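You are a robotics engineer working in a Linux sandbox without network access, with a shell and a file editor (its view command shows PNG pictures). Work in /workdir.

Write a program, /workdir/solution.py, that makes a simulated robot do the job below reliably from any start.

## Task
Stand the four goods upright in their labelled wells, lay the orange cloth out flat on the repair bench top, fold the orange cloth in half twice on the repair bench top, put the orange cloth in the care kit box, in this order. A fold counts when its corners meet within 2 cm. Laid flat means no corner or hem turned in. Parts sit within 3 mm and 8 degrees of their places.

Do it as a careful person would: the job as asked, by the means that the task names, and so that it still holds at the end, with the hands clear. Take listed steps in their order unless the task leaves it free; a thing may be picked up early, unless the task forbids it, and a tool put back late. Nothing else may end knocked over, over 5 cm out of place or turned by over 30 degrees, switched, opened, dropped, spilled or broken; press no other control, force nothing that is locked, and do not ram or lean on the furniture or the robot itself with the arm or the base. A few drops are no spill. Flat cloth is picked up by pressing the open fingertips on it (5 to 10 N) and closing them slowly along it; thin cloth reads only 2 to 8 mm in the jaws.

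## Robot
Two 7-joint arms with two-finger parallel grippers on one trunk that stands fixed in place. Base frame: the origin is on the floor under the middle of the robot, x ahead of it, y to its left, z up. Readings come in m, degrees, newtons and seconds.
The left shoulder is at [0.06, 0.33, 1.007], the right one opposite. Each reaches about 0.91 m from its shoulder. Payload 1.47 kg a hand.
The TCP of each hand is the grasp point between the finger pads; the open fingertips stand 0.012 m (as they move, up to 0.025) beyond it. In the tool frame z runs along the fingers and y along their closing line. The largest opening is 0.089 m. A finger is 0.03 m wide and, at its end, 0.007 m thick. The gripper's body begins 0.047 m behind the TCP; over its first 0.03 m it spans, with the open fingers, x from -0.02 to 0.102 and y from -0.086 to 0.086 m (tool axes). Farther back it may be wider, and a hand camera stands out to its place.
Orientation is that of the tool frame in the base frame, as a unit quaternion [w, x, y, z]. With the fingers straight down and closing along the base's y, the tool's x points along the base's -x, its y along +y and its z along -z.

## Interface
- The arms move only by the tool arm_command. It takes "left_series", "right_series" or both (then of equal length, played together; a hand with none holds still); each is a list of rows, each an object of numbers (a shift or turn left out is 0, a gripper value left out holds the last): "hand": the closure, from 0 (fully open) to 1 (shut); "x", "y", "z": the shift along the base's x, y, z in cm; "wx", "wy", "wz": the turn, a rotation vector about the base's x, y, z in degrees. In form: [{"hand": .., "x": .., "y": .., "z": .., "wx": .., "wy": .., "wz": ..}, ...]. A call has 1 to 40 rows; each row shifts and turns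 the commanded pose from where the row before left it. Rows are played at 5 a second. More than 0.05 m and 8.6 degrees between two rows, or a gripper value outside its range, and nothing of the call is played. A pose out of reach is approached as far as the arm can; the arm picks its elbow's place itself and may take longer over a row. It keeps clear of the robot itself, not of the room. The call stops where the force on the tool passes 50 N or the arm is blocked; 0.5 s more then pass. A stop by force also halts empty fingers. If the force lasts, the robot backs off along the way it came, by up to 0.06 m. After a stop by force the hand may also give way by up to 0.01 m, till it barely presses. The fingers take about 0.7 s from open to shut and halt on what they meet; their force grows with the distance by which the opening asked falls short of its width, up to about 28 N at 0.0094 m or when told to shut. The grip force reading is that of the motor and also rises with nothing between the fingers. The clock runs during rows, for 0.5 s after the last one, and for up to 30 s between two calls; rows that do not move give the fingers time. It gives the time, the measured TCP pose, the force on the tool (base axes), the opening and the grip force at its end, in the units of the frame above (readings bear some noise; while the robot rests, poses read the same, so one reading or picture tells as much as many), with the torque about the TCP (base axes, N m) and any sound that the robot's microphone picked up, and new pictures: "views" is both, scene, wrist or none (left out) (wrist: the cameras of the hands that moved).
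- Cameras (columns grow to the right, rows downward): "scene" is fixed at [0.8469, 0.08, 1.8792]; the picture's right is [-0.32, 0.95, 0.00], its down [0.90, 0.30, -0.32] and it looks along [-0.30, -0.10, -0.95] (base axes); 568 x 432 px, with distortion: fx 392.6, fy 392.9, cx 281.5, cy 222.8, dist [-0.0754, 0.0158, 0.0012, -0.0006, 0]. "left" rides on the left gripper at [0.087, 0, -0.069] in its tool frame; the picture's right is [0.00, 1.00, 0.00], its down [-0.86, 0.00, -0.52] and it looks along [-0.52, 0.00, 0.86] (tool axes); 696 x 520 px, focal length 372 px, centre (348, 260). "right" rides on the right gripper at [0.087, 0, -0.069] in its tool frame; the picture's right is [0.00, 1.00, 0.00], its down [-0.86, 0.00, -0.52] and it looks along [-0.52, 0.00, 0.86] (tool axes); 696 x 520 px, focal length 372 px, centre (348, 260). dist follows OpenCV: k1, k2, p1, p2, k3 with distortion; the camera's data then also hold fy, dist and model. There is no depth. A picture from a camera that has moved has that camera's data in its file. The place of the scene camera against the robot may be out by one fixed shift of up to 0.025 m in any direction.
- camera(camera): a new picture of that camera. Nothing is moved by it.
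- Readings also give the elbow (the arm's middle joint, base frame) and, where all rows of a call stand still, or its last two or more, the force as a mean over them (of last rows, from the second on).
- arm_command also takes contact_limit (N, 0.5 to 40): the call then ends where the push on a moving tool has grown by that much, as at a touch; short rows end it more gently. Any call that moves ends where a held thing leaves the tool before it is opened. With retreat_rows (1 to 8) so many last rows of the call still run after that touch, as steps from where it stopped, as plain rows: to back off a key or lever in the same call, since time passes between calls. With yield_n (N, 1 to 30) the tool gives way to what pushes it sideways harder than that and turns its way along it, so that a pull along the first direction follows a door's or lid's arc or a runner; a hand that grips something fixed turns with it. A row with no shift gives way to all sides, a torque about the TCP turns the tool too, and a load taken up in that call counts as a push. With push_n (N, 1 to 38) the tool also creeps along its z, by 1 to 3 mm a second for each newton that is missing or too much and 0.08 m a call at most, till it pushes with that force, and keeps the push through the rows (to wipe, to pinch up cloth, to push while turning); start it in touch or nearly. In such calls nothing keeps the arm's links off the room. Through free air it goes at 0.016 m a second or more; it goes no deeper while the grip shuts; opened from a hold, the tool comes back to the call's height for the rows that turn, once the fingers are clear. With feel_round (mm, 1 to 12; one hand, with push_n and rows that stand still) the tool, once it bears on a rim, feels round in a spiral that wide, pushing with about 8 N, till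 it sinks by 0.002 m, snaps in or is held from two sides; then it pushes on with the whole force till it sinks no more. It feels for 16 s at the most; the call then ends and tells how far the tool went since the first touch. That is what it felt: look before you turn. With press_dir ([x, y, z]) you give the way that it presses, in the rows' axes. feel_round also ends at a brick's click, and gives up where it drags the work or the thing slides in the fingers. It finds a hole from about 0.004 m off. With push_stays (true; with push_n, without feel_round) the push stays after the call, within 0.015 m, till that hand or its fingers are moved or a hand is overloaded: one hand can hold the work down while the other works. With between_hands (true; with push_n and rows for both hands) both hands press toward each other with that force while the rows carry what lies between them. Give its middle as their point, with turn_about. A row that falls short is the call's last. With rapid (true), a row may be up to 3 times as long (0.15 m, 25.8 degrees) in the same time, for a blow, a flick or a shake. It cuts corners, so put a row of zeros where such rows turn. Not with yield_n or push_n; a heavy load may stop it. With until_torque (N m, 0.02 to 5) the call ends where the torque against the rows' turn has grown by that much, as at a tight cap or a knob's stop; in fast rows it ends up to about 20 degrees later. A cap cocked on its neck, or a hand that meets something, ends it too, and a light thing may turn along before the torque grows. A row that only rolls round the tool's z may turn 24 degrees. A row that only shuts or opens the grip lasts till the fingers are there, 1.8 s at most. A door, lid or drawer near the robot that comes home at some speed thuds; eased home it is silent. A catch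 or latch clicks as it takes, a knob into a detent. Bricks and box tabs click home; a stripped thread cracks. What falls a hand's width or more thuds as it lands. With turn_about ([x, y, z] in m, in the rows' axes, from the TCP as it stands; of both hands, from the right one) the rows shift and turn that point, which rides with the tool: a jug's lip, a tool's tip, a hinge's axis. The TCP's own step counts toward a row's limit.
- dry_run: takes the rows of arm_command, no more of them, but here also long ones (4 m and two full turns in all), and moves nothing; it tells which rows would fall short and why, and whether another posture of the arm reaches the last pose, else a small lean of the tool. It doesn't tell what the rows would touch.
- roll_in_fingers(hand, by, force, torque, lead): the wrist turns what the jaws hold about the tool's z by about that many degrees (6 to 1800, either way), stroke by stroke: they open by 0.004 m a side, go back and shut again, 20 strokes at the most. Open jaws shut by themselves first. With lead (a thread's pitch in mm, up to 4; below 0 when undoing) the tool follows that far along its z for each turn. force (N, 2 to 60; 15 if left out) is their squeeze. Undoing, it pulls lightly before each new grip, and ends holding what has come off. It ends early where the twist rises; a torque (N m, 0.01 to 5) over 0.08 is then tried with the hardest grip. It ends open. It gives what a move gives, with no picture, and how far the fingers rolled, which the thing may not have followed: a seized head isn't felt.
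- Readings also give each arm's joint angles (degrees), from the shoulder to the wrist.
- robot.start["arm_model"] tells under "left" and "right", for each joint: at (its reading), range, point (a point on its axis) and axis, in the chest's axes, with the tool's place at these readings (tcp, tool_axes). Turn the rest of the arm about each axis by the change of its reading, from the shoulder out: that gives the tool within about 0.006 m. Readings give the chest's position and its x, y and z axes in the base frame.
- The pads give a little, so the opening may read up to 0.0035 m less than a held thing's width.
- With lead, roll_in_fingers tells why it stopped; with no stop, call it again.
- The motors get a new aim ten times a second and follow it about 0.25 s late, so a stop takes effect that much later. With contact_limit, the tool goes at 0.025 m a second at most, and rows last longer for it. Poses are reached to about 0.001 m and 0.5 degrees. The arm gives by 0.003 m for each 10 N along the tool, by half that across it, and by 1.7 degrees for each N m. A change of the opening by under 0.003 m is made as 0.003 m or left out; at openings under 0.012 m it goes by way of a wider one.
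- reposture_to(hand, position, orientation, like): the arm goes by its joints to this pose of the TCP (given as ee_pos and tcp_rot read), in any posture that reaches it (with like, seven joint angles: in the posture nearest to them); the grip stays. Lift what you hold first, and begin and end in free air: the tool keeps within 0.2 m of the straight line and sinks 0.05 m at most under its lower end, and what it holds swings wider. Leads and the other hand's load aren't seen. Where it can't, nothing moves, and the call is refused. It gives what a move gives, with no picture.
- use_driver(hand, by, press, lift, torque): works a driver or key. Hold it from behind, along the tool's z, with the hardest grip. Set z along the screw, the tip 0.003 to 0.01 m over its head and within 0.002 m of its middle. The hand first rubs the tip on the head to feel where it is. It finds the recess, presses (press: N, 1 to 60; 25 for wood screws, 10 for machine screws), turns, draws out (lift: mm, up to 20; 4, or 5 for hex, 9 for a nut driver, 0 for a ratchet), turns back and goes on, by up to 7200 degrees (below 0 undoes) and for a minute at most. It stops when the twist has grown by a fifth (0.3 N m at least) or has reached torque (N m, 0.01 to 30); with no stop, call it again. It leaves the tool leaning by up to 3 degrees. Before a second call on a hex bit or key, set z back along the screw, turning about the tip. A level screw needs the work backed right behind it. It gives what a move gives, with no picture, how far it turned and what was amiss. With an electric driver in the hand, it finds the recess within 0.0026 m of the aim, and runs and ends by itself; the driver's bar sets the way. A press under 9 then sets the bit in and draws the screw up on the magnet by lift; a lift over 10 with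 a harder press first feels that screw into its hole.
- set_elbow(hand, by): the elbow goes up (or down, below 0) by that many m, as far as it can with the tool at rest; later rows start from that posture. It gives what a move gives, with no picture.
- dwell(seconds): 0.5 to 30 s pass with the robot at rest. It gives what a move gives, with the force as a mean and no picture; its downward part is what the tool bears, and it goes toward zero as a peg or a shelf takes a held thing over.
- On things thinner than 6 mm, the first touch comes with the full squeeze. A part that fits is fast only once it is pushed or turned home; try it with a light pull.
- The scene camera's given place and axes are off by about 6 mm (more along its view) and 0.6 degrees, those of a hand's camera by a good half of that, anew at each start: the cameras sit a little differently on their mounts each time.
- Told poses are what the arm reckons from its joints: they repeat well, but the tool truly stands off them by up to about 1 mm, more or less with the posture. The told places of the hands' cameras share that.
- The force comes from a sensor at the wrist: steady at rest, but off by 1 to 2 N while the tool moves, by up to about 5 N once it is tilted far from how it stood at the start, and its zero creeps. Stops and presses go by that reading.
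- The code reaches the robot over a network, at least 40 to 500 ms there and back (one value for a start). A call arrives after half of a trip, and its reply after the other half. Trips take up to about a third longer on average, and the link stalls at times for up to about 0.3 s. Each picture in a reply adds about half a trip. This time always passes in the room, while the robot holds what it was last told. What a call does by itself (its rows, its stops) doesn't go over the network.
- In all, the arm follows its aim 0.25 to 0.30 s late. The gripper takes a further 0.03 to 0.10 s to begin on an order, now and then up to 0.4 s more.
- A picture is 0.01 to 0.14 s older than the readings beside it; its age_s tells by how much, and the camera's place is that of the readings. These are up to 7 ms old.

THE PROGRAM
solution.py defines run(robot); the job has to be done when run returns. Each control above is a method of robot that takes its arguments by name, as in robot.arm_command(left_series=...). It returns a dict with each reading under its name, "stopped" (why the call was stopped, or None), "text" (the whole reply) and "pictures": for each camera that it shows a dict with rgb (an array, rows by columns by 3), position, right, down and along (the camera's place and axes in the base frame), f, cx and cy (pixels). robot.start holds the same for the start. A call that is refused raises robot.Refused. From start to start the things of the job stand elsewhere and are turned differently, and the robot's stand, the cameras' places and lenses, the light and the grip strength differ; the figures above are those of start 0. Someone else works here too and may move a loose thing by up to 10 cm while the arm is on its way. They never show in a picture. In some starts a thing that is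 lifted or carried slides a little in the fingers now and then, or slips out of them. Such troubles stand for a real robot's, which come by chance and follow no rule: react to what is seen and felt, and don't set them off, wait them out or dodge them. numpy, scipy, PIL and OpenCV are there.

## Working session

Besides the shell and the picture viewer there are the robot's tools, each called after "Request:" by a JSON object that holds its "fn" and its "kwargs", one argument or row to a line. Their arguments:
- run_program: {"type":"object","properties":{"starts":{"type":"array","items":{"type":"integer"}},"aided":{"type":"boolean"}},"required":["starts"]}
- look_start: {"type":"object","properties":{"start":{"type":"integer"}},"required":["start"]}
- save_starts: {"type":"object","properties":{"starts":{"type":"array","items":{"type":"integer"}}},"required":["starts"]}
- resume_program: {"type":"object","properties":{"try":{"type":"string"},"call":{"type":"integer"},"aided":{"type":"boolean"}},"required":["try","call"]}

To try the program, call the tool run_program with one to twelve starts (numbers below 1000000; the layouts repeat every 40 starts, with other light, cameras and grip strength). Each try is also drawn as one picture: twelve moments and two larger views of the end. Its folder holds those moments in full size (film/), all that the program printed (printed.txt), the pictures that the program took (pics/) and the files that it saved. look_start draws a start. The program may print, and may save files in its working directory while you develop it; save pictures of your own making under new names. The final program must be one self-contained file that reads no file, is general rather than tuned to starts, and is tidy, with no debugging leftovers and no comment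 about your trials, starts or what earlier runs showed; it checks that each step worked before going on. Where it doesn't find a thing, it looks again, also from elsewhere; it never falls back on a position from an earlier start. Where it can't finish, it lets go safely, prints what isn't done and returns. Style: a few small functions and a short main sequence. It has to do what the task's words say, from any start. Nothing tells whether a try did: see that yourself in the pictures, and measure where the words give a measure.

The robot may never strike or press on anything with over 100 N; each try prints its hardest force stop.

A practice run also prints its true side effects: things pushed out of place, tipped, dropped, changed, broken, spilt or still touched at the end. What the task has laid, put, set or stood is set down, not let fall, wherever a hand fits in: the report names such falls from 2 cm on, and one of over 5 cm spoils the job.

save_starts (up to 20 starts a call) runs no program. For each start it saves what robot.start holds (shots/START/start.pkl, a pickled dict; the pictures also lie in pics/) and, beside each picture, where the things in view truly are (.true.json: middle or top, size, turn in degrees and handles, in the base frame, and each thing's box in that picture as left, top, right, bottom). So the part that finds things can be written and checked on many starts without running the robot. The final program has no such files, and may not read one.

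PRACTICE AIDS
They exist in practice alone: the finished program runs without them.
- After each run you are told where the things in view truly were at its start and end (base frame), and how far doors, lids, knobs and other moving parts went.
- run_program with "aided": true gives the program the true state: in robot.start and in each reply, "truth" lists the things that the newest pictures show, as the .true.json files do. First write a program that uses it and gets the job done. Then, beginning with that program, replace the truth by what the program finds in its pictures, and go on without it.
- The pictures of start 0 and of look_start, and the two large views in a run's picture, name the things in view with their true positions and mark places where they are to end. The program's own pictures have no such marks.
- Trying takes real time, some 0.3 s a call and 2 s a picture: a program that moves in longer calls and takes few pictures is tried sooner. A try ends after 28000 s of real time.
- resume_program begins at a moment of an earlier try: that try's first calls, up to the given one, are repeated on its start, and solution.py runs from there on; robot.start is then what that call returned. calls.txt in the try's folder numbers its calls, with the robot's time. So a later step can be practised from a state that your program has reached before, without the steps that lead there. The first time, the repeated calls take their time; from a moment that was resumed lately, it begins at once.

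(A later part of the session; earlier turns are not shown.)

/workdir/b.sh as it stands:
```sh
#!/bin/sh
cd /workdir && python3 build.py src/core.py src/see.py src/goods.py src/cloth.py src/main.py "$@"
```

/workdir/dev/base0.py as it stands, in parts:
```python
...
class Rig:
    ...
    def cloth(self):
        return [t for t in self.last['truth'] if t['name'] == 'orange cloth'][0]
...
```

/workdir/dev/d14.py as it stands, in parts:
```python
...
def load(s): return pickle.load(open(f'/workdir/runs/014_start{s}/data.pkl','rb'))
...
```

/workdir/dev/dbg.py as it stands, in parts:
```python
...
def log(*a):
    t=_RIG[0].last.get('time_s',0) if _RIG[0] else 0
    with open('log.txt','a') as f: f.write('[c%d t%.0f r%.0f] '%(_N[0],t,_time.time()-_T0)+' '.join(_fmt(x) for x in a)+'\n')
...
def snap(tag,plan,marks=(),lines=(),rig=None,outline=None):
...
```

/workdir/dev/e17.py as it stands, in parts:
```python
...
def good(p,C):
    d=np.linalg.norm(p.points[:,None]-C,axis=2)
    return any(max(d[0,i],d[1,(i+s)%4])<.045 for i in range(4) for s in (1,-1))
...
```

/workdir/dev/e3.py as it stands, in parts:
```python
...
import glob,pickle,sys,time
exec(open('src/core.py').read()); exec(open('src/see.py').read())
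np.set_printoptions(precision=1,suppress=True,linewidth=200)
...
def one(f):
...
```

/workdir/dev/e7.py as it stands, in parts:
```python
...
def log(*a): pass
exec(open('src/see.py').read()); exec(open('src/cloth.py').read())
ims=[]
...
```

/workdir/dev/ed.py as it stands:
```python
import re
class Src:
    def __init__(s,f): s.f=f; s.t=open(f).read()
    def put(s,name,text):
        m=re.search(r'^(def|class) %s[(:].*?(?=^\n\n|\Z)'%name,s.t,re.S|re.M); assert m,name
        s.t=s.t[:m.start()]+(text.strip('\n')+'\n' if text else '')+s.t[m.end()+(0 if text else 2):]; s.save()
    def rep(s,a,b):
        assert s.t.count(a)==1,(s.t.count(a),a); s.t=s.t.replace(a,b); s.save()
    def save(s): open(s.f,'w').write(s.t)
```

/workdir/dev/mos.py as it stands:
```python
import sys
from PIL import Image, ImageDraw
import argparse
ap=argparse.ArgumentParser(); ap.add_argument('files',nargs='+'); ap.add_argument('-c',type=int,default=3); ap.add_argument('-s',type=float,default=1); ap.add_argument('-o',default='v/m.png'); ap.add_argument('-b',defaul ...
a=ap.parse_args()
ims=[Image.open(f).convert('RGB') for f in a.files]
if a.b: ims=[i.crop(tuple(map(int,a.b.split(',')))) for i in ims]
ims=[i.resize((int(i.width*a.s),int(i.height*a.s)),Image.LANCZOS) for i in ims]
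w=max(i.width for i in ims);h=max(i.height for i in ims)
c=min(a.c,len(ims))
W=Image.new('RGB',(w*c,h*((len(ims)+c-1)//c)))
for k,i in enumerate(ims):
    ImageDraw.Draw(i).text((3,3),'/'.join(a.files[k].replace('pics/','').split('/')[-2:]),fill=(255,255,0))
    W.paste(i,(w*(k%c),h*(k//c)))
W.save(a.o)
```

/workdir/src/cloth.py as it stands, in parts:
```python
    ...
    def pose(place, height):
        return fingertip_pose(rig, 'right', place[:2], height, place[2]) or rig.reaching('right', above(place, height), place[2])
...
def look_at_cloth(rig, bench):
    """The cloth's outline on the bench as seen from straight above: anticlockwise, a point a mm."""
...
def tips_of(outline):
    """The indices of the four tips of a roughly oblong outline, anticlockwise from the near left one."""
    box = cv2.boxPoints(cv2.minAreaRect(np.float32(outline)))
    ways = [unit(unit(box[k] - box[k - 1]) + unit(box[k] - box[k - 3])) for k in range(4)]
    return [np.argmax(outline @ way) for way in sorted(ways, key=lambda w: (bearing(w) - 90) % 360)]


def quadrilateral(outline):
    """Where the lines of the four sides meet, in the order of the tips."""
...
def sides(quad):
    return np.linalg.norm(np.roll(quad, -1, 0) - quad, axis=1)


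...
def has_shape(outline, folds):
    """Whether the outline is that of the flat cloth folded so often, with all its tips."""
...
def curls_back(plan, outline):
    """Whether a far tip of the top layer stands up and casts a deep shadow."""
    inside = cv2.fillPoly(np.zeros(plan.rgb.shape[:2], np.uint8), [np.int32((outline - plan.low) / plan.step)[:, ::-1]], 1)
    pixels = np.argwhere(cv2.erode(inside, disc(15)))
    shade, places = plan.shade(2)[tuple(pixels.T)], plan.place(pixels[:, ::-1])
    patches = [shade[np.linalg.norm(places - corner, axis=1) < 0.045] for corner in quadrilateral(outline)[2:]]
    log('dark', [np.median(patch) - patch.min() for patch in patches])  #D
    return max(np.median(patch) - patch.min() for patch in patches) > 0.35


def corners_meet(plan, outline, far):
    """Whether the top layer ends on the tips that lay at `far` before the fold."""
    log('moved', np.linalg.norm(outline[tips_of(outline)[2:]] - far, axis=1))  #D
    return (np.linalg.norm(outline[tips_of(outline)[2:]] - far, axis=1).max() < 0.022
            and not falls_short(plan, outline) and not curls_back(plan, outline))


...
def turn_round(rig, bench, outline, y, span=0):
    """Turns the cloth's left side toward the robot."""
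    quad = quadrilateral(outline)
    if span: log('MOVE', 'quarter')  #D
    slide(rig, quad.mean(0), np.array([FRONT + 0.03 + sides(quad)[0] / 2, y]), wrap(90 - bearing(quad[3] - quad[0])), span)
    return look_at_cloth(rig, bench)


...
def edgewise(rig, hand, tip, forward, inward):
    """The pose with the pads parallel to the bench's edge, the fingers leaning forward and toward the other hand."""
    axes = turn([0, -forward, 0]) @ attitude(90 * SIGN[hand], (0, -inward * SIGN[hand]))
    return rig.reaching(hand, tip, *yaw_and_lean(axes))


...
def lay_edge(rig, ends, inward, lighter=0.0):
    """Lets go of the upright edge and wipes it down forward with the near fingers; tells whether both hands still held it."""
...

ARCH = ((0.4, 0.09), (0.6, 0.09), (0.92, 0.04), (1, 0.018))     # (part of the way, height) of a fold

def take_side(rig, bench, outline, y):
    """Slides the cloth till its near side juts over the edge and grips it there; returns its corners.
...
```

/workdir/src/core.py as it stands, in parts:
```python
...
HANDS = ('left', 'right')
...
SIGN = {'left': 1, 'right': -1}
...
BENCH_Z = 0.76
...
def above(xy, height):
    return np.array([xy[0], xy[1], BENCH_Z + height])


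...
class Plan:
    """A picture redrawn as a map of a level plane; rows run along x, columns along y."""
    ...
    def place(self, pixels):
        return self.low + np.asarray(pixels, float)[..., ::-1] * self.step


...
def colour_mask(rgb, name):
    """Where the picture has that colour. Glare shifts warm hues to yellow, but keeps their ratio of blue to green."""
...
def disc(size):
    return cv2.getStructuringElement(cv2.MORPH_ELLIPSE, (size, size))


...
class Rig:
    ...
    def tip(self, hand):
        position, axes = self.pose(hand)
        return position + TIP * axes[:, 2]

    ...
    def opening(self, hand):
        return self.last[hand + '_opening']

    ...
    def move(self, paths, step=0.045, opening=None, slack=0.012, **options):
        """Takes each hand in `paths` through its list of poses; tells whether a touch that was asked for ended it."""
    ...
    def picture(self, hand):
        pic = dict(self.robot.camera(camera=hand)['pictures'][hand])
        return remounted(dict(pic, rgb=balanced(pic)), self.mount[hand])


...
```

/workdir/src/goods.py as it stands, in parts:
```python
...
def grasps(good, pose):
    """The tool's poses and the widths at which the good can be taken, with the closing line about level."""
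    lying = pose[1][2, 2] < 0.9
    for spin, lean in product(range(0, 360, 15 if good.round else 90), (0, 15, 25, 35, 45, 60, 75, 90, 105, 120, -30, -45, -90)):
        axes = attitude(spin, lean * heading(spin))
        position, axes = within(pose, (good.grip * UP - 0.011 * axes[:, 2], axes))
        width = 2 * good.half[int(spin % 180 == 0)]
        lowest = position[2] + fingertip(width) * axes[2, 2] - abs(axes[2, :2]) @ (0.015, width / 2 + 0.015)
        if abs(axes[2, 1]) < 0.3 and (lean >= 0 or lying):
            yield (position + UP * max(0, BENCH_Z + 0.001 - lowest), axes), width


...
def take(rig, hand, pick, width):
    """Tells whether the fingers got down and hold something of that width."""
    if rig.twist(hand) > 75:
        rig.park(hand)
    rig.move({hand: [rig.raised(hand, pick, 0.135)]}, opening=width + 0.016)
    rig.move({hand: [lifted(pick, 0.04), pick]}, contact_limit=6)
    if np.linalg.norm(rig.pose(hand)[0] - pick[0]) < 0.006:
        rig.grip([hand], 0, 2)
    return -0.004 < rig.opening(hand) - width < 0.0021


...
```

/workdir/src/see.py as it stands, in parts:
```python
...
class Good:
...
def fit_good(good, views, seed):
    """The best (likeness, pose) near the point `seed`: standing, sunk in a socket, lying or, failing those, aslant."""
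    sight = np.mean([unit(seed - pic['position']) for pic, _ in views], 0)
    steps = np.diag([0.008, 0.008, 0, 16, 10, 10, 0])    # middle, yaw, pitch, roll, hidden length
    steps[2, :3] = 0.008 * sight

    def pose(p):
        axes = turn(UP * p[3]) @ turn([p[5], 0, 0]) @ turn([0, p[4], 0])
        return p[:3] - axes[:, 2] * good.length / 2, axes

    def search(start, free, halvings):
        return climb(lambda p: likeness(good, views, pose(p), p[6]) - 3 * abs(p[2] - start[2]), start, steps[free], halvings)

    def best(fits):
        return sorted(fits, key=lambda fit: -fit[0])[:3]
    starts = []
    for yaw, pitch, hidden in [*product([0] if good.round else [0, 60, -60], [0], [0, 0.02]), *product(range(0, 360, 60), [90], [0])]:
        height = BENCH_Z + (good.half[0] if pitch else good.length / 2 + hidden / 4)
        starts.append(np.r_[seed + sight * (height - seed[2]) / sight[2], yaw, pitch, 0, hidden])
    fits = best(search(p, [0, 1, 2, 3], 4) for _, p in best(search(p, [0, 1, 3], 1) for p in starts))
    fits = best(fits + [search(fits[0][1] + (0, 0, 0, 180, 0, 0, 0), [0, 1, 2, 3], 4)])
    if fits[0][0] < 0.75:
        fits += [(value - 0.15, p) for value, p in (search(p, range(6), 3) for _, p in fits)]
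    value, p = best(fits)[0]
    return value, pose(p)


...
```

```bash
cd /workdir; python3 dev/sm.py 043 | sed 's/c[0-9]*=//g; s/< if r.get[^>]*>[^>]*>//; s/<c[0-9]* the fingers missed the edge of the cloth>//g'; grep -E "squeegee|TROUBLE" runs/043_start119/log.txt | tail -22 | cut -c1-190
```

```text
109 DRAG spread spread FLIP FLIP 1.03 fold 11mm1 fold 11mm2 pack 15mm2
110 spread FLIP spread FLIP FLIP 1.02 fold 10mm1 FLIP FLIP .52 DRAG spread spread DRAG spread FLIP spread <c411 a pose is out of reach> <c413 fold_and_pack_cloth a pose is out of reach> spread FLIP FLIP 1.03 fold 19mm1 fold 19mm2 DRAG DRAG spread spread <c611 fold_and_pack_cloth 'time cap'>  < KeyError: 'time cap'>
111 spread FLIP FLIP 1.03 fold 5mm1 fold 11mm2 pack 10mm2
112 spread FLIP FLIP 1.02 fold 3mm1 fold 7mm2 pack 16mm2
113 spread FLIP FLIP 1.03 fold 9mm1 fold 11mm2 pack 13mm2
114 <c85 stand_goods the fingers missed the squeegee> <c104 stand_goods the fingers missed the squeegee> <c123 stand_goods the fingers missed the squeegee> spread spread FLIP FLIP 1.01 fold 15mm1 fold 8mm2 pack 15mm2
115 spread spread FLIP FLIP 1.03 fold 2mm1 fold 8mm2 pack 12mm2
116 spread spread spread FLIP FLIP 1.04 fold 8mm1 FLIP FLIP .65 spread FLIP FLIP 1.04 fold 5mm1 fold 19mm2 DRAG DRAG spread spread FLIP FLIP 1.01 spread FLIP DRAG spread <c591 fold_and_pack_cloth 'time cap'>  < KeyError: 'time cap'>
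117 spread spread FLIP FLIP 1.04 fold 9mm1 fold 6mm2 pack 12mm2
118 spread FLIP spread FLIP FLIP 1.04 fold 10mm1 fold 25mm2 DRAG DRAG DRAG spread spread FLIP FLIP <c427 stopped in row 7 (right hand): the held thing left the tool;> DRAG spread FLIP FLIP 1.02 fold 2mm1 fold 14mm2 pack 17mm2
119 <c101 stand_goods stopped in row 12 (right hand): the held thing l> <c122 stand_goods the fingers missed the squeegee> <c148 stand_goods stopped in row 18 (right hand): the held thing l> <c170 stand_goods the fingers missed the squeegee> <c188 stand_goods the fingers missed the squeegee> <c206 stand_goods the fingers missed the squeegee>
120 spread <c147 the cloth slipped out> spread FLIP FLIP 1.00 FLIP 1.01 FLIP 1.01 FLIP 1.01 fold 12mm1 fold 10mm2 pack 13mm2
[c97 t249 r402] r sees squeegee 0.91 tilt 0 err [-1.1, 0.8, 4.1] yawerr 2.0 true [0.57, -0.351, 0.802] tilt 0
[c97 t249 r402] MOVE squeegee right pick [0.5661, -0.3503, 0.8327] 2.0000 [14.9909, 0.5235] to [0.71, -0.15, 0.76] -36.4501 [12.0656, -8.9118]
[c101 t261 r420] TROUBLE stand_goods stopped in row 12 (right hand): the held thing left the tool; the commanded pose is now the measured one
[c113 t283 r451] r sees squeegee 0.93 tilt 90 err [-0.8, 2.2, 1.8] yawerr 0.0 true [0.726, -0.195, 0.763] tilt 90
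[c117 t291 r465] r sees squeegee 0.96 tilt 90 err [-1.3, 1.8, 1.6] yawerr 0.0 true [0.726, -0.195, 0.763] tilt 90
[c117 t291 r465] MOVE squeegee right pick [0.7146, -0.1742, 0.7878] 118.0000 [14.0841, -26.4884] to [0.685, -0.1, 0.76] 25.4658 [54.1705, 25.7983]
[c122 t312 r489] TROUBLE stand_goods the fingers missed the squeegee
[c134 t337 r529] r sees squeegee 0.96 tilt 90 err [0.4, 1.1, 1.1] yawerr 1.0 true [0.763, -0.198, 0.763] tilt 90
[c134 t337 r529] NUDGE squeegee right [-1.0, 0.0] 15.0000 [3.9303, 0.7433]
[c142 t358 r560] r sees squeegee 0.95 tilt 90 err [-0.5, 0.6, 1.7] yawerr 0.0 true [0.729, -0.197, 0.763] tilt 90
[c142 t358 r561] MOVE squeegee right pick [0.7194, -0.1769, 0.7878] 115.0000 [12.6785, -27.1892] to [0.685, -0.1, 0.76] 25.4658 [54.1705, 25.7983]
[c148 t384 r594] TROUBLE stand_goods stopped in row 18 (right hand): the held thing left the tool; the commanded pose is now the measured one
[c161 t408 r634] r sees squeegee 0.78 tilt 0 err [-6.2, -6.2, 22.0] yawerr -84.0 true [0.808, -0.136, 0.786] tilt 90
[c165 t416 r645] r sees squeegee 0.72 tilt 0 err [-8.9, -2.0, 20.0] yawerr -83.0 true [0.808, -0.136, 0.786] tilt 90
[c165 t416 r646] MOVE squeegee right pick [0.7945, -0.1389, 0.8319] 11.0000 [24.5407, 4.7702] to [0.61, -0.05, 0.76] 55.3520 [14.2133, 20.5665]
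[c170 t433 r666] TROUBLE stand_goods the fingers missed the squeegee
[c183 t458 r704] r sees squeegee 0.73 tilt 0 err [-8.8, -1.8, 20.3] yawerr -1.0 true [0.808, -0.136, 0.786] tilt 90
[c183 t458 r704] MOVE squeegee right pick [0.7946, -0.1387, 0.8323] 10.0000 [24.6202, 4.3412] to [0.61, -0.05, 0.76] 55.3520 [14.2133, 20.5665]
[c188 t475 r725] TROUBLE stand_goods the fingers missed the squeegee
[c201 t502 r762] r sees squeegee 0.72 tilt 0 err [-8.1, -2.2, 19.5] yawerr -2.0 true [0.808, -0.136, 0.786] tilt 90
[c201 t502 r762] MOVE squeegee right pick [0.7953, -0.1388, 0.8315] 8.0000 [24.7567, 3.4793] to [0.61, -0.05, 0.76] 55.3520 [14.2133, 20.5665]
[c206 t521 r785] TROUBLE stand_goods the fingers missed the squeegee
```

```bash
cd /workdir && for s in 109 110 111 112 113 114 115 116 117 118 120; do echo -n "$s: "; grep -B1 -A2 -E "\] moved" runs/043_start$s/log.txt | grep -E "moved|short|dark" | sed 's/^\[[^]]*\] //' | tr '\n' ' '; echo; done; for s in 110 116 118; do grep -A4 "\] landed" runs/043_start$s/log.txt | grep "shape [12]"; done; grep -E "^c(8[345]|10[34]|12[23]) " runs/043_start114/trace.txt | cut -c1-140; grep -E "^c(12[012]) " runs/043_start119/trace.txt | cut -c1-140; grep -E "squeegee" runs/043_start114/log.txt | head -12 | cut -c1-170
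```

```text
109: moved [0.0043, 0.0058] short 0.0000 dark [0.0175, 0.1455] moved [0.012, 0.0049] short 0.0000 dark [0.3017, 0.03] 
110: moved [0.0117, 0.0038] short 0.0000 dark [0.3749, 0.0383] moved [0.0067, 0.0089] short 0.0000 dark [0.1203, 0.1435] moved [0.0115, 0.0041] short 0.0784 dark [0.4195, 0.1852] 
111: moved [0.0049, 0.0061] short 0.0000 dark [0.0257, 0.0455] moved [0.0058, 0.0089] short 0.0000 dark [0.1048, 0.0619] 
112: moved [0.0193, 0.0028] short 0.0000 dark [0.0229, 0.0343] moved [0.0027, 0.002] short 0.0000 dark [0.0394, 0.0531] 
113: moved [0.002, 0.013] short 0.0000 dark [0.0541, 0.0471] moved [0.0056, 0.0051] short 0.0000 dark [0.0451, 0.1679] 
114: moved [0.0019, 0.0071] short 0.0000 dark [0.1612, 0.0636] moved [0.0112, 0.0036] short 0.0000 dark [0.1028, 0.216] 
115: moved [0.0028, 0.0063] short 0.0000 dark [0.1306, 0.0523] moved [0.0039, 0.0008] short 0.0000 dark [0.0475, 0.0825] 
116: moved [0.0017, 0.0226] moved [0.0034, 0.0032] short 0.0000 dark [0.03, 0.0396] 
117: moved [0.0052, 0.0085] short 0.0000 dark [0.1058, 0.0357] moved [0.0113, 0.0055] short 0.0000 dark [0.0912, 0.1164] 
118: moved [0.0098, 0.0027] short 0.0000 dark [0.0991, 0.1573] moved [0.0032, 0.0025] short 0.0000 dark [0.0893, 0.0671] moved [0.0123, 0.0044] short 0.0000 dark [0.3124, 0.0644] 
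120: moved [0.0085, 0.0028] short 0.0543 dark [0.1935, 0.0358] moved [0.0011, 0.0018] short 0.0000 dark [0.0249, 0.0873] 
[c504 t1358 r4036] shape 1 1.0260 [0.0, 8.0] [10.0, 7.0, 8.0] [1.0, 4.0, 3.0, 3.0]
[c533 t1431 r4264] shape 2 1.0212 [0.0, 3.0] [7.0, 7.0, 5.0] [3.0, 5.0, 2.0, 2.0]
[c266 t710 r1619] shape 1 1.0689 [6.0, 9.0] [4.0, 0.0, 2.0] [2.0, 3.0, 3.0, 4.0]
[c373 t1040 r2600] shape 1 1.0602 [4.0, 9.0] [-2.0, -1.0, 3.0] [3.0, -4.0, 4.0, 2.0]
[c402 t1114 r2798] shape 2 1.1289 [7.0, 15.0] [-18.0, 6.0, 7.0] [1.0, 1.0, 19.0, 6.0]
[c247 t658 r1436] shape 1 1.0435 [1.0, 10.0] [2.0, 6.0, 5.0] [3.0, -2.0, 5.0, -0.0]
[c276 t729 r1626] shape 2 1.1445 [11.0, 13.0] [-10.0, 2.0, 4.0] [2.0, 2.0, 20.0, 7.0]
[c530 t1364 r3796] shape 1 1.0382 [2.0, 8.0] [2.0, -3.0, 9.0] [4.0, -2.0, 4.0, 2.0]
[c559 t1436 r4031] shape 2 1.0933 [7.0, 7.0] [-6.0, -1.0, 3.0] [3.0, 3.0, 6.0, 6.0]
c83 t210.9 n18 {} l [0.618, -0.2058, 0.9175] o0.0212 F[0.3, 0.0, 0.1] q[32, 53, 15, 54, 1, 52, -35] [[0.491, 0.121, 0.761], [0.565, 0.053, 0
c84 t215.1 n4 {'contact_limit': 6} l [0.6185, -0.205, 0.8289] o0.0212 F[-0.2, 0.2, 0.2] q[31, 58, 16, 59, 1, 42, -38] [[0.491, 0.121, 0.761]
c85 t216.4 n2 {} l [0.6183, -0.2045, 0.8292] o0.0071 F[-0.4, 0.1, 0.0] q[31, 58, 16, 60, 1, 41, -38] [[0.491, 0.121, 0.761], [0.565, 0.053, 
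c103 t265.3 n4 {'contact_limit': 6} l [0.6216, -0.2054, 0.8286] o0.0204 F[0.0, 0.2, 0.1] q[32, 59, 15, 58, 1, 42, -37] [[0.491, 0.121, 0.761
c104 t266.6 n2 {} l [0.6216, -0.2044, 0.8289] o0.0071 F[-0.1, 0.2, 0.1] q[32, 59, 15, 59, 1, 42, -37] [[0.491, 0.121, 0.761], [0.565, 0.053,
c122 t315.2 n4 {'contact_limit': 6} l [0.625, -0.2038, 0.8289] o0.0212 F[-0.2, 0.0, 0.4] q[31, 59, 15, 57, 1, 42, -37] [[0.491, 0.121, 0.761
c123 t316.5 n2 {} l [0.625, -0.2037, 0.8288] o0.0071 F[-0.3, 0.2, 0.1] q[31, 59, 15, 57, 1, 42, -37] [[0.491, 0.121, 0.761], [0.565, 0.053, 
c120 t303.9 n20 {} r [0.7143, -0.173, 0.916] o0.068 F[-0.1, 0.6, -0.2] q[18, 41, 6, 71, -37, 69, -80] [[0.508, 0.081, 0.761], [0.534, -0.02,
c121 t309.8 n5 {'contact_limit': 6} r [0.7147, -0.1751, 0.7886] o0.068 F[-0.5, 0.1, 0.1] q[18, 50, 4, 75, -40, 57, -73] [[0.508, 0.081, 0.76
c122 t311.5 n2 {} r [0.7154, -0.1748, 0.7922] o0.0 F[-1.9, 0.2, 5.2] q[18, 50, 4, 75, -40, 57, -73] [[0.508, 0.081, 0.761], [0.534, -0.02, 0
[c19 t43 r68] r sees squeegee 0.92 tilt 0 err [-1.1, 0.9, 4.3] yawerr 0.0 true [0.616, -0.214, 0.802] tilt 0
[c80 t198 r325] l sees squeegee 0.88 tilt 0 err [1.4, 2.3, 1.5] yawerr 0.0 true [0.618, -0.212, 0.802] tilt 0
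[c80 t198 r325] MOVE squeegee left pick [0.6182, -0.2052, 0.8295] -75.0000 [6.4705, -24.1481] to [0.7495, 0.3219, 0.764] 90.1875 [-0.0818, 24.9999]
[c85 t216 r354] TROUBLE stand_goods the fingers missed the squeegee
[c99 t247 r402] l sees squeegee 0.89 tilt 0 err [1.5, 2.1, 1.5] yawerr 1.0 true [0.621, -0.211, 0.802] tilt 0
[c99 t247 r402] MOVE squeegee left pick [0.6212, -0.2044, 0.8294] -74.0000 [6.8909, -24.0315] to [0.7478, 0.3243, 0.764] 90.0000 [0.0, 25.0]
[c104 t267 r428] TROUBLE stand_goods the fingers missed the squeegee
[c118 t298 r474] l sees squeegee 0.88 tilt 0 err [1.5, 2.3, 1.1] yawerr -0.0 true [0.624, -0.211, 0.802] tilt 0
[c118 t298 r474] MOVE squeegee left pick [0.6242, -0.2043, 0.8291] -74.0000 [6.8909, -24.0315] to [0.7476, 0.3245, 0.764] 90.0625 [-0.0273, 25.0]
[c123 t316 r498] TROUBLE stand_goods the fingers missed the squeegee
[c137 t345 r541] l sees squeegee 0.89 tilt 0 err [2.1, 1.9, 0.2] yawerr 1.0 true [0.627, -0.21, 0.802] tilt 0
[c137 t345 r541] MOVE squeegee left pick [0.6277, -0.2037, 0.8282] -73.0000 [7.3093, -23.9076] to [0.7477, 0.3246, 0.764] 89.9375 [0.0273, 25.0]
```

```bash
cd /workdir; R=runs/043_start; grep -E "^\[c(26[5-9]|27[0-6]) " ${R}118/log.txt | grep -E "true|flat|landed|there" | cut -c1-150;  grep -E "^\[c(39[1-9]|40[0-2]) " ${R}116/log.txt | grep -E "true|flat|landed|there"| cut -c1-150; grep -E "^c27[1-4] " ${R}118/trace.txt | sed 's/q\[[^]]*\]//g' | cut -c1-270; grep -E "^c(39[789]|400) " ${R}116/trace.txt | sed 's/q\[[^]]*\]//g' | cut -c1-270; python3 dev/mos.py ${R}118/o_{247,265,276}_cloth.png ${R}116/o_{391,402}_cloth.png ${R}110/o_533_cloth.png -c 3 -s 0.9
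```

```text
[c265 t697 r1524] cloth true 739,52,1 743,41,2 455,49,-3 447,47,-1 open 0.5000 top 0.7760
[c265 t697 r1524] there [[0.4482, 0.0485], [0.4537, -0.0973], [0.7437, -0.0989], [0.7382, 0.0505]]
[c269 t710 r1552] flat 731,40,1 736,28,2 463,46,21 455,42,33 | tips 472,29,10 469,-78,8 o 0.0025 0.0025
[c271 t716 r1593] landed 732,45,2 737,33,4 709,48,33 710,44,46 | tips 707,32,18 718,-76,18 o 0.0022 0.0025
[c276 t729 r1626] cloth true 733,45,1 739,33,1 743,53,3 755,53,1 open 0.2800 top 0.7890
[c391 t1081 r2697] cloth true 453,4,-7 451,3,-6 740,-1,3 740,-5,3 open 0.5200 top 0.7730
[c391 t1081 r2697] there [[0.4504, 0.0016], [0.453, -0.1477], [0.743, -0.1473], [0.7404, 0.0016]]
[c395 t1095 r2730] flat 461,-1,21 459,-4,26 737,-10,4 738,-13,4 | tips 471,-18,9 470,-128,8 o 0.0019 0.0029
[c397 t1101 r2774] landed 712,1,34 713,-1,38 736,-10,4 736,-13,4 | tips 712,-17,18 716,-128,18 o 0.0026 0.0026
[c402 t1114 r2798] cloth true 738,6,1 748,1,1 737,-10,1 737,-13,1 open 0.2800 top 0.7820
c271 t716.4 n16 {} l [0.7096, 0.0417, 0.8008] o0.0022 F[0.0, 0.0, 0.2]  r [0.7205, -0.0859, 0.8012] o0.0025 F[-0.1, -0.8, 0.4]  [[0.732, 0.045, 0.762], [0.737, 0.033, 0.764], [0.709, 0.048, 0.793], [0.71, 0.044, 0.806]]
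c272 t717.9 n3 {} l [0.7096, 0.0416, 0.8013] o0.0202 F[-0.3, -0.3, 0.2]  r [0.7206, -0.0861, 0.8015] o0.0205 F[0.0, -1.3, 0.5]  [[0.732, 0.045, 0.761], [0.737, 0.033, 0.763], [0.715, 0.047, 0.797], [0.718, 0.044, 0.806]]
c273 t720.9 n11 {} l [0.7482, 0.0433, 0.882] o0.0202 F[0.0, -0.3, 0.1]  r [0.7585, -0.0867, 0.8817] o0.0205 F[0.0, -1.3, -0.5]  [[0.733, 0.045, 0.761], [0.739, 0.033, 0.761], [0.743, 0.053, 0.763], [0.755, 0.053, 0.761]]
c274 t725.0 n17 {} l [0.6, 0.2875, 1.0856] o0.0202 F[-0.1, -0.2, 0.1]  [[0.733, 0.045, 0.761], [0.739, 0.033, 0.761], [0.743, 0.053, 0.763], [0.755, 0.053, 0.761]]
c397 t1101.1 n16 {} l [0.7132, -0.0059, 0.8004] o0.0026 F[-0.4, 0.6, 1.7]  r [0.7193, -0.1378, 0.8009] o0.0026 F[-0.8, 0.8, 0.7]  [[0.712, 0.001, 0.794], [0.713, -0.001, 0.798], [0.736, -0.01, 0.764], [0.736, -0.013, 0.764]]
c398 t1102.7 n3 {} l [0.7129, -0.0061, 0.8002] o0.0205 F[-0.8, 0.2, 0.0]  r [0.7193, -0.1378, 0.801] o0.0195 F[-0.7, 0.8, 0.7]  [[0.721, 0.002, 0.793], [0.722, -0.003, 0.796], [0.737, -0.01, 0.764], [0.736, -0.013, 0.764]]
c399 t1105.9 n12 {} l [0.7507, -0.0047, 0.881] o0.0205 F[-1.2, 0.2, 0.4]  r [0.7583, -0.1388, 0.8826] o0.0195 F[-0.6, 0.8, 0.8]  [[0.738, 0.006, 0.761], [0.748, 0.001, 0.761], [0.737, -0.01, 0.761], [0.737, -0.013, 0.761]]
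c400 t1110.2 n17 {} l [0.5995, 0.2362, 1.0857] o0.0205 F[-0.6, 0.6, 0.4]  [[0.738, 0.006, 0.761], [0.748, 0.001, 0.761], [0.737, -0.01, 0.761], [0.737, -0.013, 0.761]]
```

View /workdir/v/m.png

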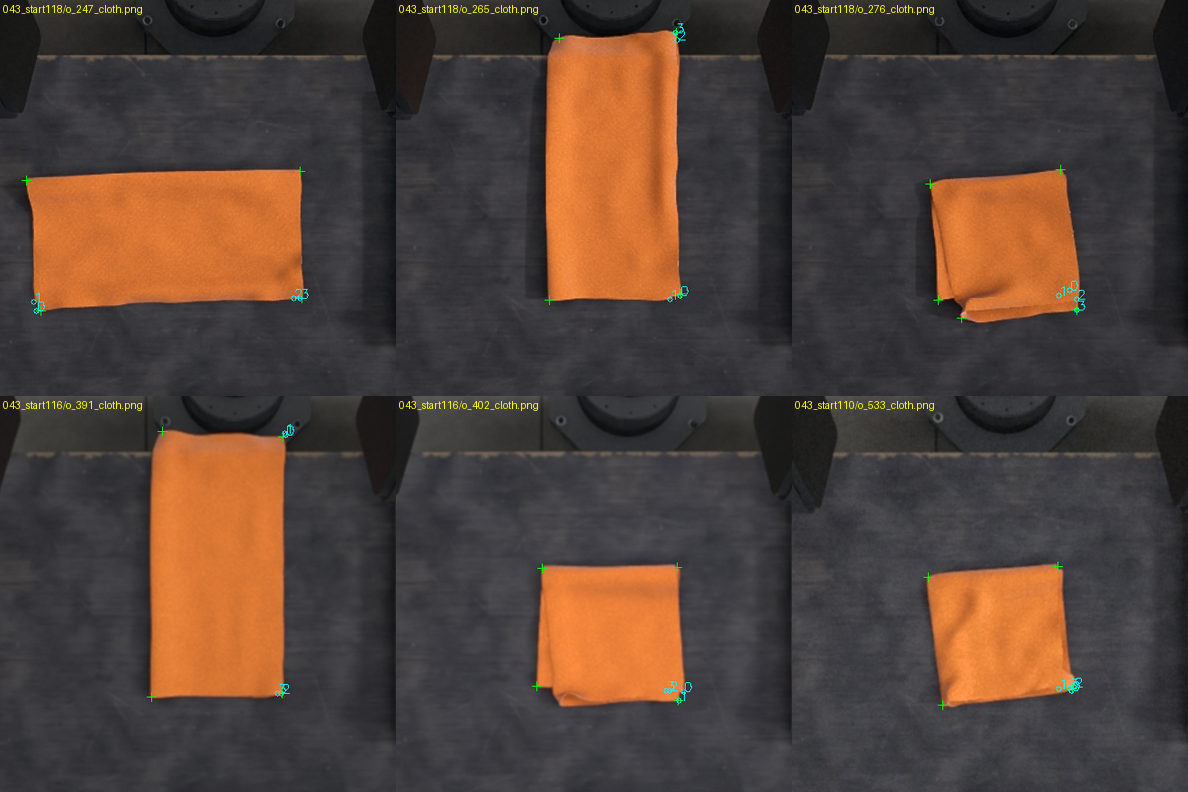

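```bash
cd /workdir && cat > dev/e30.py <<'E'
# fold error budget: bottom shift in scoop / arch / release, top shift in release
import glob,re,sys,numpy as np
P=lambda s:np.array([[int(v) for v in p.split(',')] for p in s.split()],float)
R={1:[],2:[]}
for r in sys.argv[1:]:
  for d in sorted(glob.glob(f'runs/{r}_*')):
    mv=st=None
    for l in open(d+'/log.txt'):
        if '] MOVE' in l: mv=l.split()[-1]; st=None
        if mv!='fold': continue
        if m:=re.search(r'\] flat (.*) \| tips (.*) o (.*)',l): F=P(m[1]); o=m[3]
        elif m:=re.search(r'\] landed (.*) \| tips (.*) o',l): L,T=P(m[1]),P(m[2]); st=1
        elif m:=re.search(r'\] cloth true (.*) open (\S+) top (\S+)',l):
            C=P(m[1])
            if not st: B=C; continue
            st=None; k=1 if float(m[2])>.4 else 2; far=B[:,0]>600
            for sel in ([B[:,1]>B[:,1].mean(),B[:,1]<B[:,1].mean()] if k==1 else [np.ones(4,bool)]):
                b=lambda A:A[far&sel,:2].mean(0); t=lambda A:A[~far&sel,:2].mean(0)
                row=np.r_[b(F)-b(B),b(L)-b(F),b(C)-b(L),t(C)-t(L),t(C)-b(C),t(C)-b(C)+b(L)-b(B)]; R[k].append(row)
                if k==2: print('%4s'%d.split('start')[1],' |'.join('%4d%4d'%tuple(p) for p in row.reshape(-1,2)),'hem',int(L[~far,2].mean()-18),'o',o,'top',m[3])
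for k in R: print(k,'scoop arch rel | top rel | err | err closed loop\n',np.round(np.mean(R[k],0),1),'\n',np.round(np.std(R[k],0),1))
E
python3 dev/e30.py 041 042 043; python3 - <<'E'
import json,glob,numpy as np
p=np.array([json.load(open(f))['position'] for f in glob.glob('/workdir/runs/04[123]*/pics/000_scene.json')]); print(p.min(0),p.max(0))
E
```

```text
  86    0   0 |  -2   2 |   0   0 |  27   3 |  -2  -2 |  -4   0 hem 14 o 0.0024 0.0019 top 0.7730
  88   -1   0 |   3  -1 |   5   1 |  39   0 |   9   0 |  11  -2 hem 17 o 0.0019 0.0019 top 0.7780
  89   -3  -6 |   8   3 |   0   1 |  29   6 |  -1  -1 |   4  -3 hem 18 o 0.0023 0.0023 top 0.7780
  90   -1   0 |   3   0 |   0   0 |  35   1 |  11  -9 |  14  -9 hem 22 o 0.0020 0.0020 top 0.7780
  92   -6   2 |   4  -2 |   5   1 |  48   1 |  23  -6 |  21  -5 hem 21 o 0.0024 0.0020 top 0.7750
  96   -2  -1 |   0   0 |   1   0 |  27   2 |   4   0 |   3  -1 hem 16 o 0.0021 0.0021 top 0.7740
 100   -2  -4 |   0   0 |   5   5 |  26   3 |  -8  14 |  -9   9 hem 15 o 0.0020 0.0097 top 0.7810
 101   -1   0 |   0   0 |   0   0 |  24   3 |   0  -1 |  -1   0 hem 17 o 0.0022 0.0022 top 0.7740
 102   -6  -9 |   1   0 |   0   0 |  33   8 |  11  15 |   7   6 hem 22 o 0.0020 0.0041 top 0.7770
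 103   -3   1 |   2   0 |   0   0 |  40   0 |  11  -1 |  10   0 hem 21 o 0.0019 0.0019 top 0.7800
 104   -2  -2 |   0   1 |   0   1 |  21   6 |  -1 -11 |  -3 -12 hem 13 o 0.0020 0.0020 top 0.7750
 105   -1  -4 |   2  -1 |   0   0 |  30   5 |   0  13 |   0   7 hem 20 o 0.0020 0.0024 top 0.7870
 105    0   0 |   7  -4 |   1   1 |  31   2 |  -1  -1 |   6  -5 hem 20 o 0.0020 0.0020 top 0.7740
 106   -1   0 |   4  -2 |  -1   1 |  33   4 |   9   0 |  12  -2 hem 23 o 0.0024 0.0021 top 0.7790
 107    0  -1 |   4  -1 |   0   1 |  25   1 |  -4   5 |   0   2 hem 14 o 0.0023 0.0023 top 0.7750
 108   -2   2 |  -2   0 |   0   2 |  29   3 |   2  -5 |  -2  -3 hem 20 o 0.0020 0.0020 top 0.7770
  97   -2  -1 |   6  -1 |   0   0 |  32   4 |   4   0 |   8  -2 hem 20 o 0.0019 0.0019 top 0.7830
  98   -1   0 |  -1   0 |   0   0 |  26   1 |   0  -5 |  -1  -4 hem 15 o 0.0021 0.0021 top 0.7750
  99   -1  -1 |   2  -1 |   0   0 |  20   2 |  -5   1 |  -4  -1 hem 10 o 0.0020 0.0020 top 0.7790
 109   -2   0 |   3  -2 |   0   0 |  27   4 |   2   7 |   3   5 hem 17 o 0.0024 0.0020 top 0.7760
 110   -3  -3 |   0   2 |   0   0 |  25   3 |  -1  -4 |  -4  -6 hem 14 o 0.0024 0.0036 top 0.7820
 111   -2  -4 |  -2   0 |   0   0 |  32   4 |   9  -5 |   5  -9 hem 19 o 0.0019 0.0025 top 0.7780
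 112    0  -1 |   0   0 |   0   0 |  27   5 |   0   1 |   0   0 hem 19 o 0.0019 0.0019 top 0.7740
 113   -1  -1 |   1  -1 |  -1   1 |  28   2 |   2   0 |   2  -2 hem 17 o 0.0025 0.0019 top 0.7750
 114   -2  -2 |   4   2 |   0   1 |  26   5 |  -1   0 |   0   0 hem 19 o 0.0021 0.0021 top 0.7830
 115   -1  -1 |   2  -1 |   0   1 |  26   5 |  -3   0 |  -1  -2 hem 14 o 0.0021 0.0021 top 0.7760
 116   -2  -8 |  -1   0 |   1   0 |  30   3 |   6  15 |   2   6 hem 18 o 0.0019 0.0029 top 0.7820
 117   -1   1 |   0   1 |   4   1 |  28   1 |  -1   1 |  -3   3 hem 19 o 0.0020 0.0020 top 0.7750
 118   -7 -12 |   1   5 |   1   0 |  39   7 |  13  14 |   6   6 hem 21 o 0.0025 0.0025 top 0.7890
 118   -1  -1 |   2   1 |   0   1 |  28   7 |  -3   5 |  -2   5 hem 21 o 0.0022 0.0022 top 0.7790
 120   -1  -2 |   7  -2 |   1   2 |  25   1 |  -4   3 |   1  -1 hem 17 o 0.0020 0.0020 top 0.7750
1 scoop arch rel | top rel | err | err closed loop
 [-2.5 -0.1  3.4  0.2  1.6 -0.1 26.  -0.5  0.2  0.1  1.1  0.2] 
 [1.8 1.7 4.4 1.2 4.  1.7 6.1 8.9 5.5 5.2 5.  4.5]
2 scoop arch rel | top rel | err | err closed loop
 [-2.  -2.   2.1 -0.   0.8  0.8 29.8  3.5  2.6  1.3  2.6 -0.8] 
 [1.7 3.2 2.8 1.8 1.7 1.  5.8 2.  6.7 6.8 6.4 5.1]
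[ 0.4479 -0.3647  1.7561] [0.8694 0.3556 1.9503]
```

```bash
cd /workdir && cat > dev/e31.py <<'E'
# how far the top tips end beyond the fingertips, against what was seen before the grip
import glob,re,sys,pickle,numpy as np
sys.path.insert(0,'.'); import solution as S
P=lambda s:np.array([[int(v) for v in p.split(',')] for p in s.split()],float)
R={1:[],2:[]}
for r in sys.argv[1:]:
  for d in sorted(glob.glob(f'runs/{r}_*')):
    mv=st=None
    for l in open(d+'/log.txt'):
        if '] MOVE' in l: mv=l.split()[-1]; st=None
        if mv!='fold': continue
        if m:=re.search(r'\] landed (.*) \| tips (.*) o',l): L,T=P(m[1]),P(m[2]); st=1
        elif m:=re.search(r'\] cloth true (.*) open (\S+) top (\S+)',l):
            C=P(m[1])
            if not st: B=C; ol=pickle.load(open(d+'/o_%03d.pkl'%int(l.split()[0][2:]),'rb'))['outline']; continue
            st=None; k=1 if float(m[2])>.4 else 2; far=B[:,0]>600; tips=1000*ol[S.tips_of(ol)]
            for j,sel in enumerate([B[:,1]>B[:,1].mean(),B[:,1]<B[:,1].mean()] if k==1 else [np.ones(4,bool)]):
                pad=1000*ol[(abs(1000*ol[:,1]-tips[j,1]+(19 if j==0 else -19))<15)&(ol[:,0]<.475),0]
                R[k].append((C[~far&sel,0].mean()-T[j,0]-(C-L)[far&sel,0].mean(),475-(tips[3-j,0]-290),475-(pad.min() if len(pad) else 475)))
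for k in R:
    A=np.array(R[k]); print(k,len(A),A.mean(0),A.std(0),'now',np.std(A[:,0]-A[:,1]))
    for cols in ([1],[2],[1,2]):
        X=np.c_[A[:,cols],np.ones(len(A))]; c=np.linalg.lstsq(X,A[:,0],rcond=None)[0]; print('  ',cols,np.round(c,2),np.round(np.std(X@c-A[:,0]),1))
print(np.int32(sorted(R[2])).T)
E
python3 dev/e31.py 041 042 043
```

```text
1 68 [25.60294118 21.26501628 16.89929577] [4.01152643 2.16999084 4.68193322] now 4.74927102480352
   [1] [-0.19 29.56] 4.0
   [2] [-0.09 27.07] 4.0
   [1, 2] [-0.18 -0.08 30.78] 4.0
2 31 [30.64516129 24.08525995 25.39170696] [5.7166897  1.81433514 2.97589058] now 5.809748709116324
   [1] [ 0.34 22.53] 5.7
   [2] [ 0.53 17.23] 5.5
   [1, 2] [0.6  0.62 0.27] 5.4
[[20 21 21 25 25 26 26 26 26 26 27 28 29 30 30 30 30 31 31 31 32 33 33 34
  35 36 36 37 40 40 45]
 [20 25 21 22 26 22 23 21 22 25 27 25 23 22 24 24 23 24 26 27 22 23 27 23
  24 21 23 22 23 26 23]
 [27 23 24 26 27 24 23 30 24 26 24 23 26 28 23 20 23 28 24 20 23 25 21 24
  30 28 29 23 29 32 26]]
```

```bash
cd /workdir && cp src/cloth.py dev/cloth_v10.py && python3 - <<'E'
import sys; sys.path.insert(0,'dev')
from ed import Src
g=Src('src/goods.py'); c=Src('src/cloth.py'); s=Src('src/see.py')
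g.rep("    return -0.004 < rig.opening(hand) - width < 0.0021","    return -0.004 < rig.opening(hand) - max(width, 0.007) < 0.002")
g.rep("    lying = pose[1][2, 2] < 0.9\n","    lying, floor = pose[1][2, 2] < 0.9, BENCH_Z + min(0.001, good.half[0] / 2 - 0.004)    # a thin good takes pressing fingertips\n")
g.rep("max(0, BENCH_Z + 0.001 - lowest)","max(0, floor - lowest)")
s.rep("""    fits = best(fits + [search(fits[0][1] + (0, 0, 0, 180, 0, 0, 0), [0, 1, 2, 3], 4)])
""","""    fits = best(fits + [search(fits[0][1] + (0, 0, 0, 180, 0, 0, 0), [0, 1, 2, 3], 4)])
    if fits[0][0] < 0.82 and not good.round:
        value, p = search(np.r_[at_height(good.half[1]), fits[0][1][3], 0, 90, 0], [0, 1, 2, 3], 4)
        fits = best(fits + [(value - 0.05, p)])
""")
s.rep("""    starts = []
    for yaw, pitch, hidden in [*product([0] if good.round else [0, 60, -60], [0], [0, 0.02]), *product(range(0, 360, 60), [90], [0])]:
        height = BENCH_Z + (good.half[0] if pitch else good.length / 2 + hidden / 4)
        starts.append(np.r_[seed + sight * (height - seed[2]) / sight[2], yaw, pitch, 0, hidden])
""","""
    def at_height(height):
        return seed + sight * (BENCH_Z + height - seed[2]) / sight[2]
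    starts = [np.r_[at_height(good.length / 2 + hidden / 4), yaw, 0, 0, hidden]
              for yaw, hidden in product([0] if good.round else [0, 60, -60], [0, 0.02])]
    starts += [np.r_[at_height(good.half[0]), yaw, 90, 0, 0] for yaw in range(0, 360, 60)]
""")
s.rep("lying or, failing those, aslant.","lying or, failing those, on edge or aslant.")
c.rep("for patch in patches) > 0.35","for patch in patches) > 0.4")
c.rep("- far, axis=1).max() < 0.022","- far, axis=1).max() < 0.025")
c.rep("ARCH = ((0.4, 0.09), (0.6, 0.09), (0.92, 0.04), (1, 0.018))     # (part of the way, height) of a fold",
"""ARCH = ((0.4, 0.09), (0.6, 0.09), (0.7, 0.075)), ((0.92, 0.04), (1, 0.018))    # (part of the way, height) of a fold, up and down
HEM = (0.025, 0.031)    # how far the hem falls beyond the fingertips, in the first and in the second fold""")
c.put('fold','''
def far_tip(rig, hand, expected):
    """Where the hand, halfway through a fold, sees the far tip on its side: lifting the near side may have shifted it."""
    plan = Plan(rig.picture(hand), expected - 0.035, expected + 0.035, 0.003)
    points = plan.place(np.argwhere(cv2.morphologyEx(colour_mask(plan.rgb, 'orange'), cv2.MORPH_OPEN, disc(3)))[:, ::-1])
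    snap('far', plan, [expected], [], rig)  #D
    if not 300 < len(points) < 3000:
        return expected
    return np.array([points[np.argmax(points @ (1, SIGN[hand])), 0], SIGN[hand] * np.percentile(SIGN[hand] * points[:, 1], 99)])


def fold(rig, bench, outline):
    """Both hands take a short side by its ends and lay it on the other one."""
    def swing(way):
        sideways = np.average(far[:, 1] - quad[:2, 1], weights=(1, 1 - folds)) - 0.001 * folds
        ends = np.c_[far[:, 0] - HEM[folds], starts[:, 1] + sideways]
        rig.move({h: [edgewise(rig, h, above(start + part * (end - start), z), 10 - 20 * part, 35 + part * (inward - 35)) for part, z in way]
                  for h, start, end in zip(HANDS, starts, ends)}, step=0.02)
        return ends
    folds = bench.folds
    y, inward = min(0, bench.lane - 0.04 + 0.06 * folds), (5, 22)[folds]
    if np.diff(sides(quadrilateral(outline)))[1] > 0.1:
        outline = turn_round(rig, bench, outline, y)
    quad, bench.folds = take_side(rig, bench, outline, y), None
    starts, far = np.array([rig.tip(h)[:2] for h in HANDS]), quad[:1:-1]
    swing(ARCH[0])
    far = far + [far_tip(rig, h, tip) - tip for h, tip in zip(HANDS[:2 - folds], far)]
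    log('drift', far - quad[:1:-1])  #D
    held = lay_edge(rig, swing(ARCH[1]), inward, 0.007 * folds)
    outline = look_at_cloth(rig, bench)
    if held and has_shape(outline, folds + 1) and corners_meet(bench.plan, outline, far[::-1]):
        bench.folds = folds + 1
    return outline
''')
E
cat dev/r2.py; cat dev/e3.py | head -40
```

```text
import os, re, glob
def run(robot):
    rig, bench = Rig(Counted(robot)), Bench()
    start=os.getcwd().split('_start')[-1].split('_')[0]
    src=[f for f in sorted(glob.glob('/workdir/runs/*_start%s/log.txt'%start)) if 'mount' in open(f).read()][-1]
    text=open(src).read()
    for h in HANDS: rig.mount[h]=np.array(eval(re.search(r'mount %s (\[.*?\])'%h,text).group(1)))
    bench.box=np.array(eval(re.findall(r'\] box (\[.*?\])',text)[-1]))
    for g in bench.goods: g.pose=bench.seat(g)
    m=re.search(r'\] stand (\[.*?\])',text)
    low, high = (eval(m.group(1))[1] + 0.205 if m else -9), bench.box[1] - BOX[1] - 0.22
    bench.lane = np.clip(0, low, high) if low < high else (low + high) / 2
    P.update(eval(open('/workdir/dev/params.txt').read()))
    c=truth(rig,'cloth')
    bench.folds=P.get('folds')
    try:
        persist(fold_and_pack_cloth, 1, rig, bench)
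    except Exception as e:
        import traceback; log(traceback.format_exc()[-700:])
# offline perception test on look pickles: prints only outliers and a summary
import glob,pickle,sys,time
exec(open('src/core.py').read()); exec(open('src/see.py').read())
np.set_printoptions(precision=1,suppress=True,linewidth=200)
from collections import defaultdict
from multiprocessing import Pool
def one(f):
    cv2.setNumThreads(1)
    D=pickle.load(open(f,'rb')); n=int(f[-7:-4]); out=[]
    for g in the_goods():
        t=[t for k,t in D['truth'].items() if g.name in k][0]
        c=np.array(t['centre']); uv=[project(p,c) for p in D['pics']]
        if not all(abs(u[0]-348)<70 and 30<u[1]<330 for u in uv) or t['call']!=n: continue
        t0=time.time(); p=find_good(g,D['pics']); dt=time.time()-t0
        if p is None: out.append((f,g.name,g.score,None,t['tilt'],0,dt)); continue
        e=1000*(p[0]+p[1][:,2]*g.length/2-c); out.append((f,g.name,g.score,e,t['tilt'],np.degrees(np.arccos(min(1,p[1][2,2]))),dt))
    return out
R=sum(Pool(2).map(one,sorted(sum([glob.glob(f'runs/{a}*/look_*.pkl') for a in sys.argv[1:]],[]))),[])
S=defaultdict(list)
for f,n,sc,e,tt,et,dt in R:
    if e is None or np.abs(e).max()>5 or abs(tt-et)>4 or sc<0.62: print(f[5:-4],n,'%.2f'%sc,e,tt,round(et))
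    if e is not None: S[n].append([100*sc,*np.abs(e),dt])
for n in S: print(n,len(S[n]),np.mean(S[n],0),np.max(S[n],0))
```

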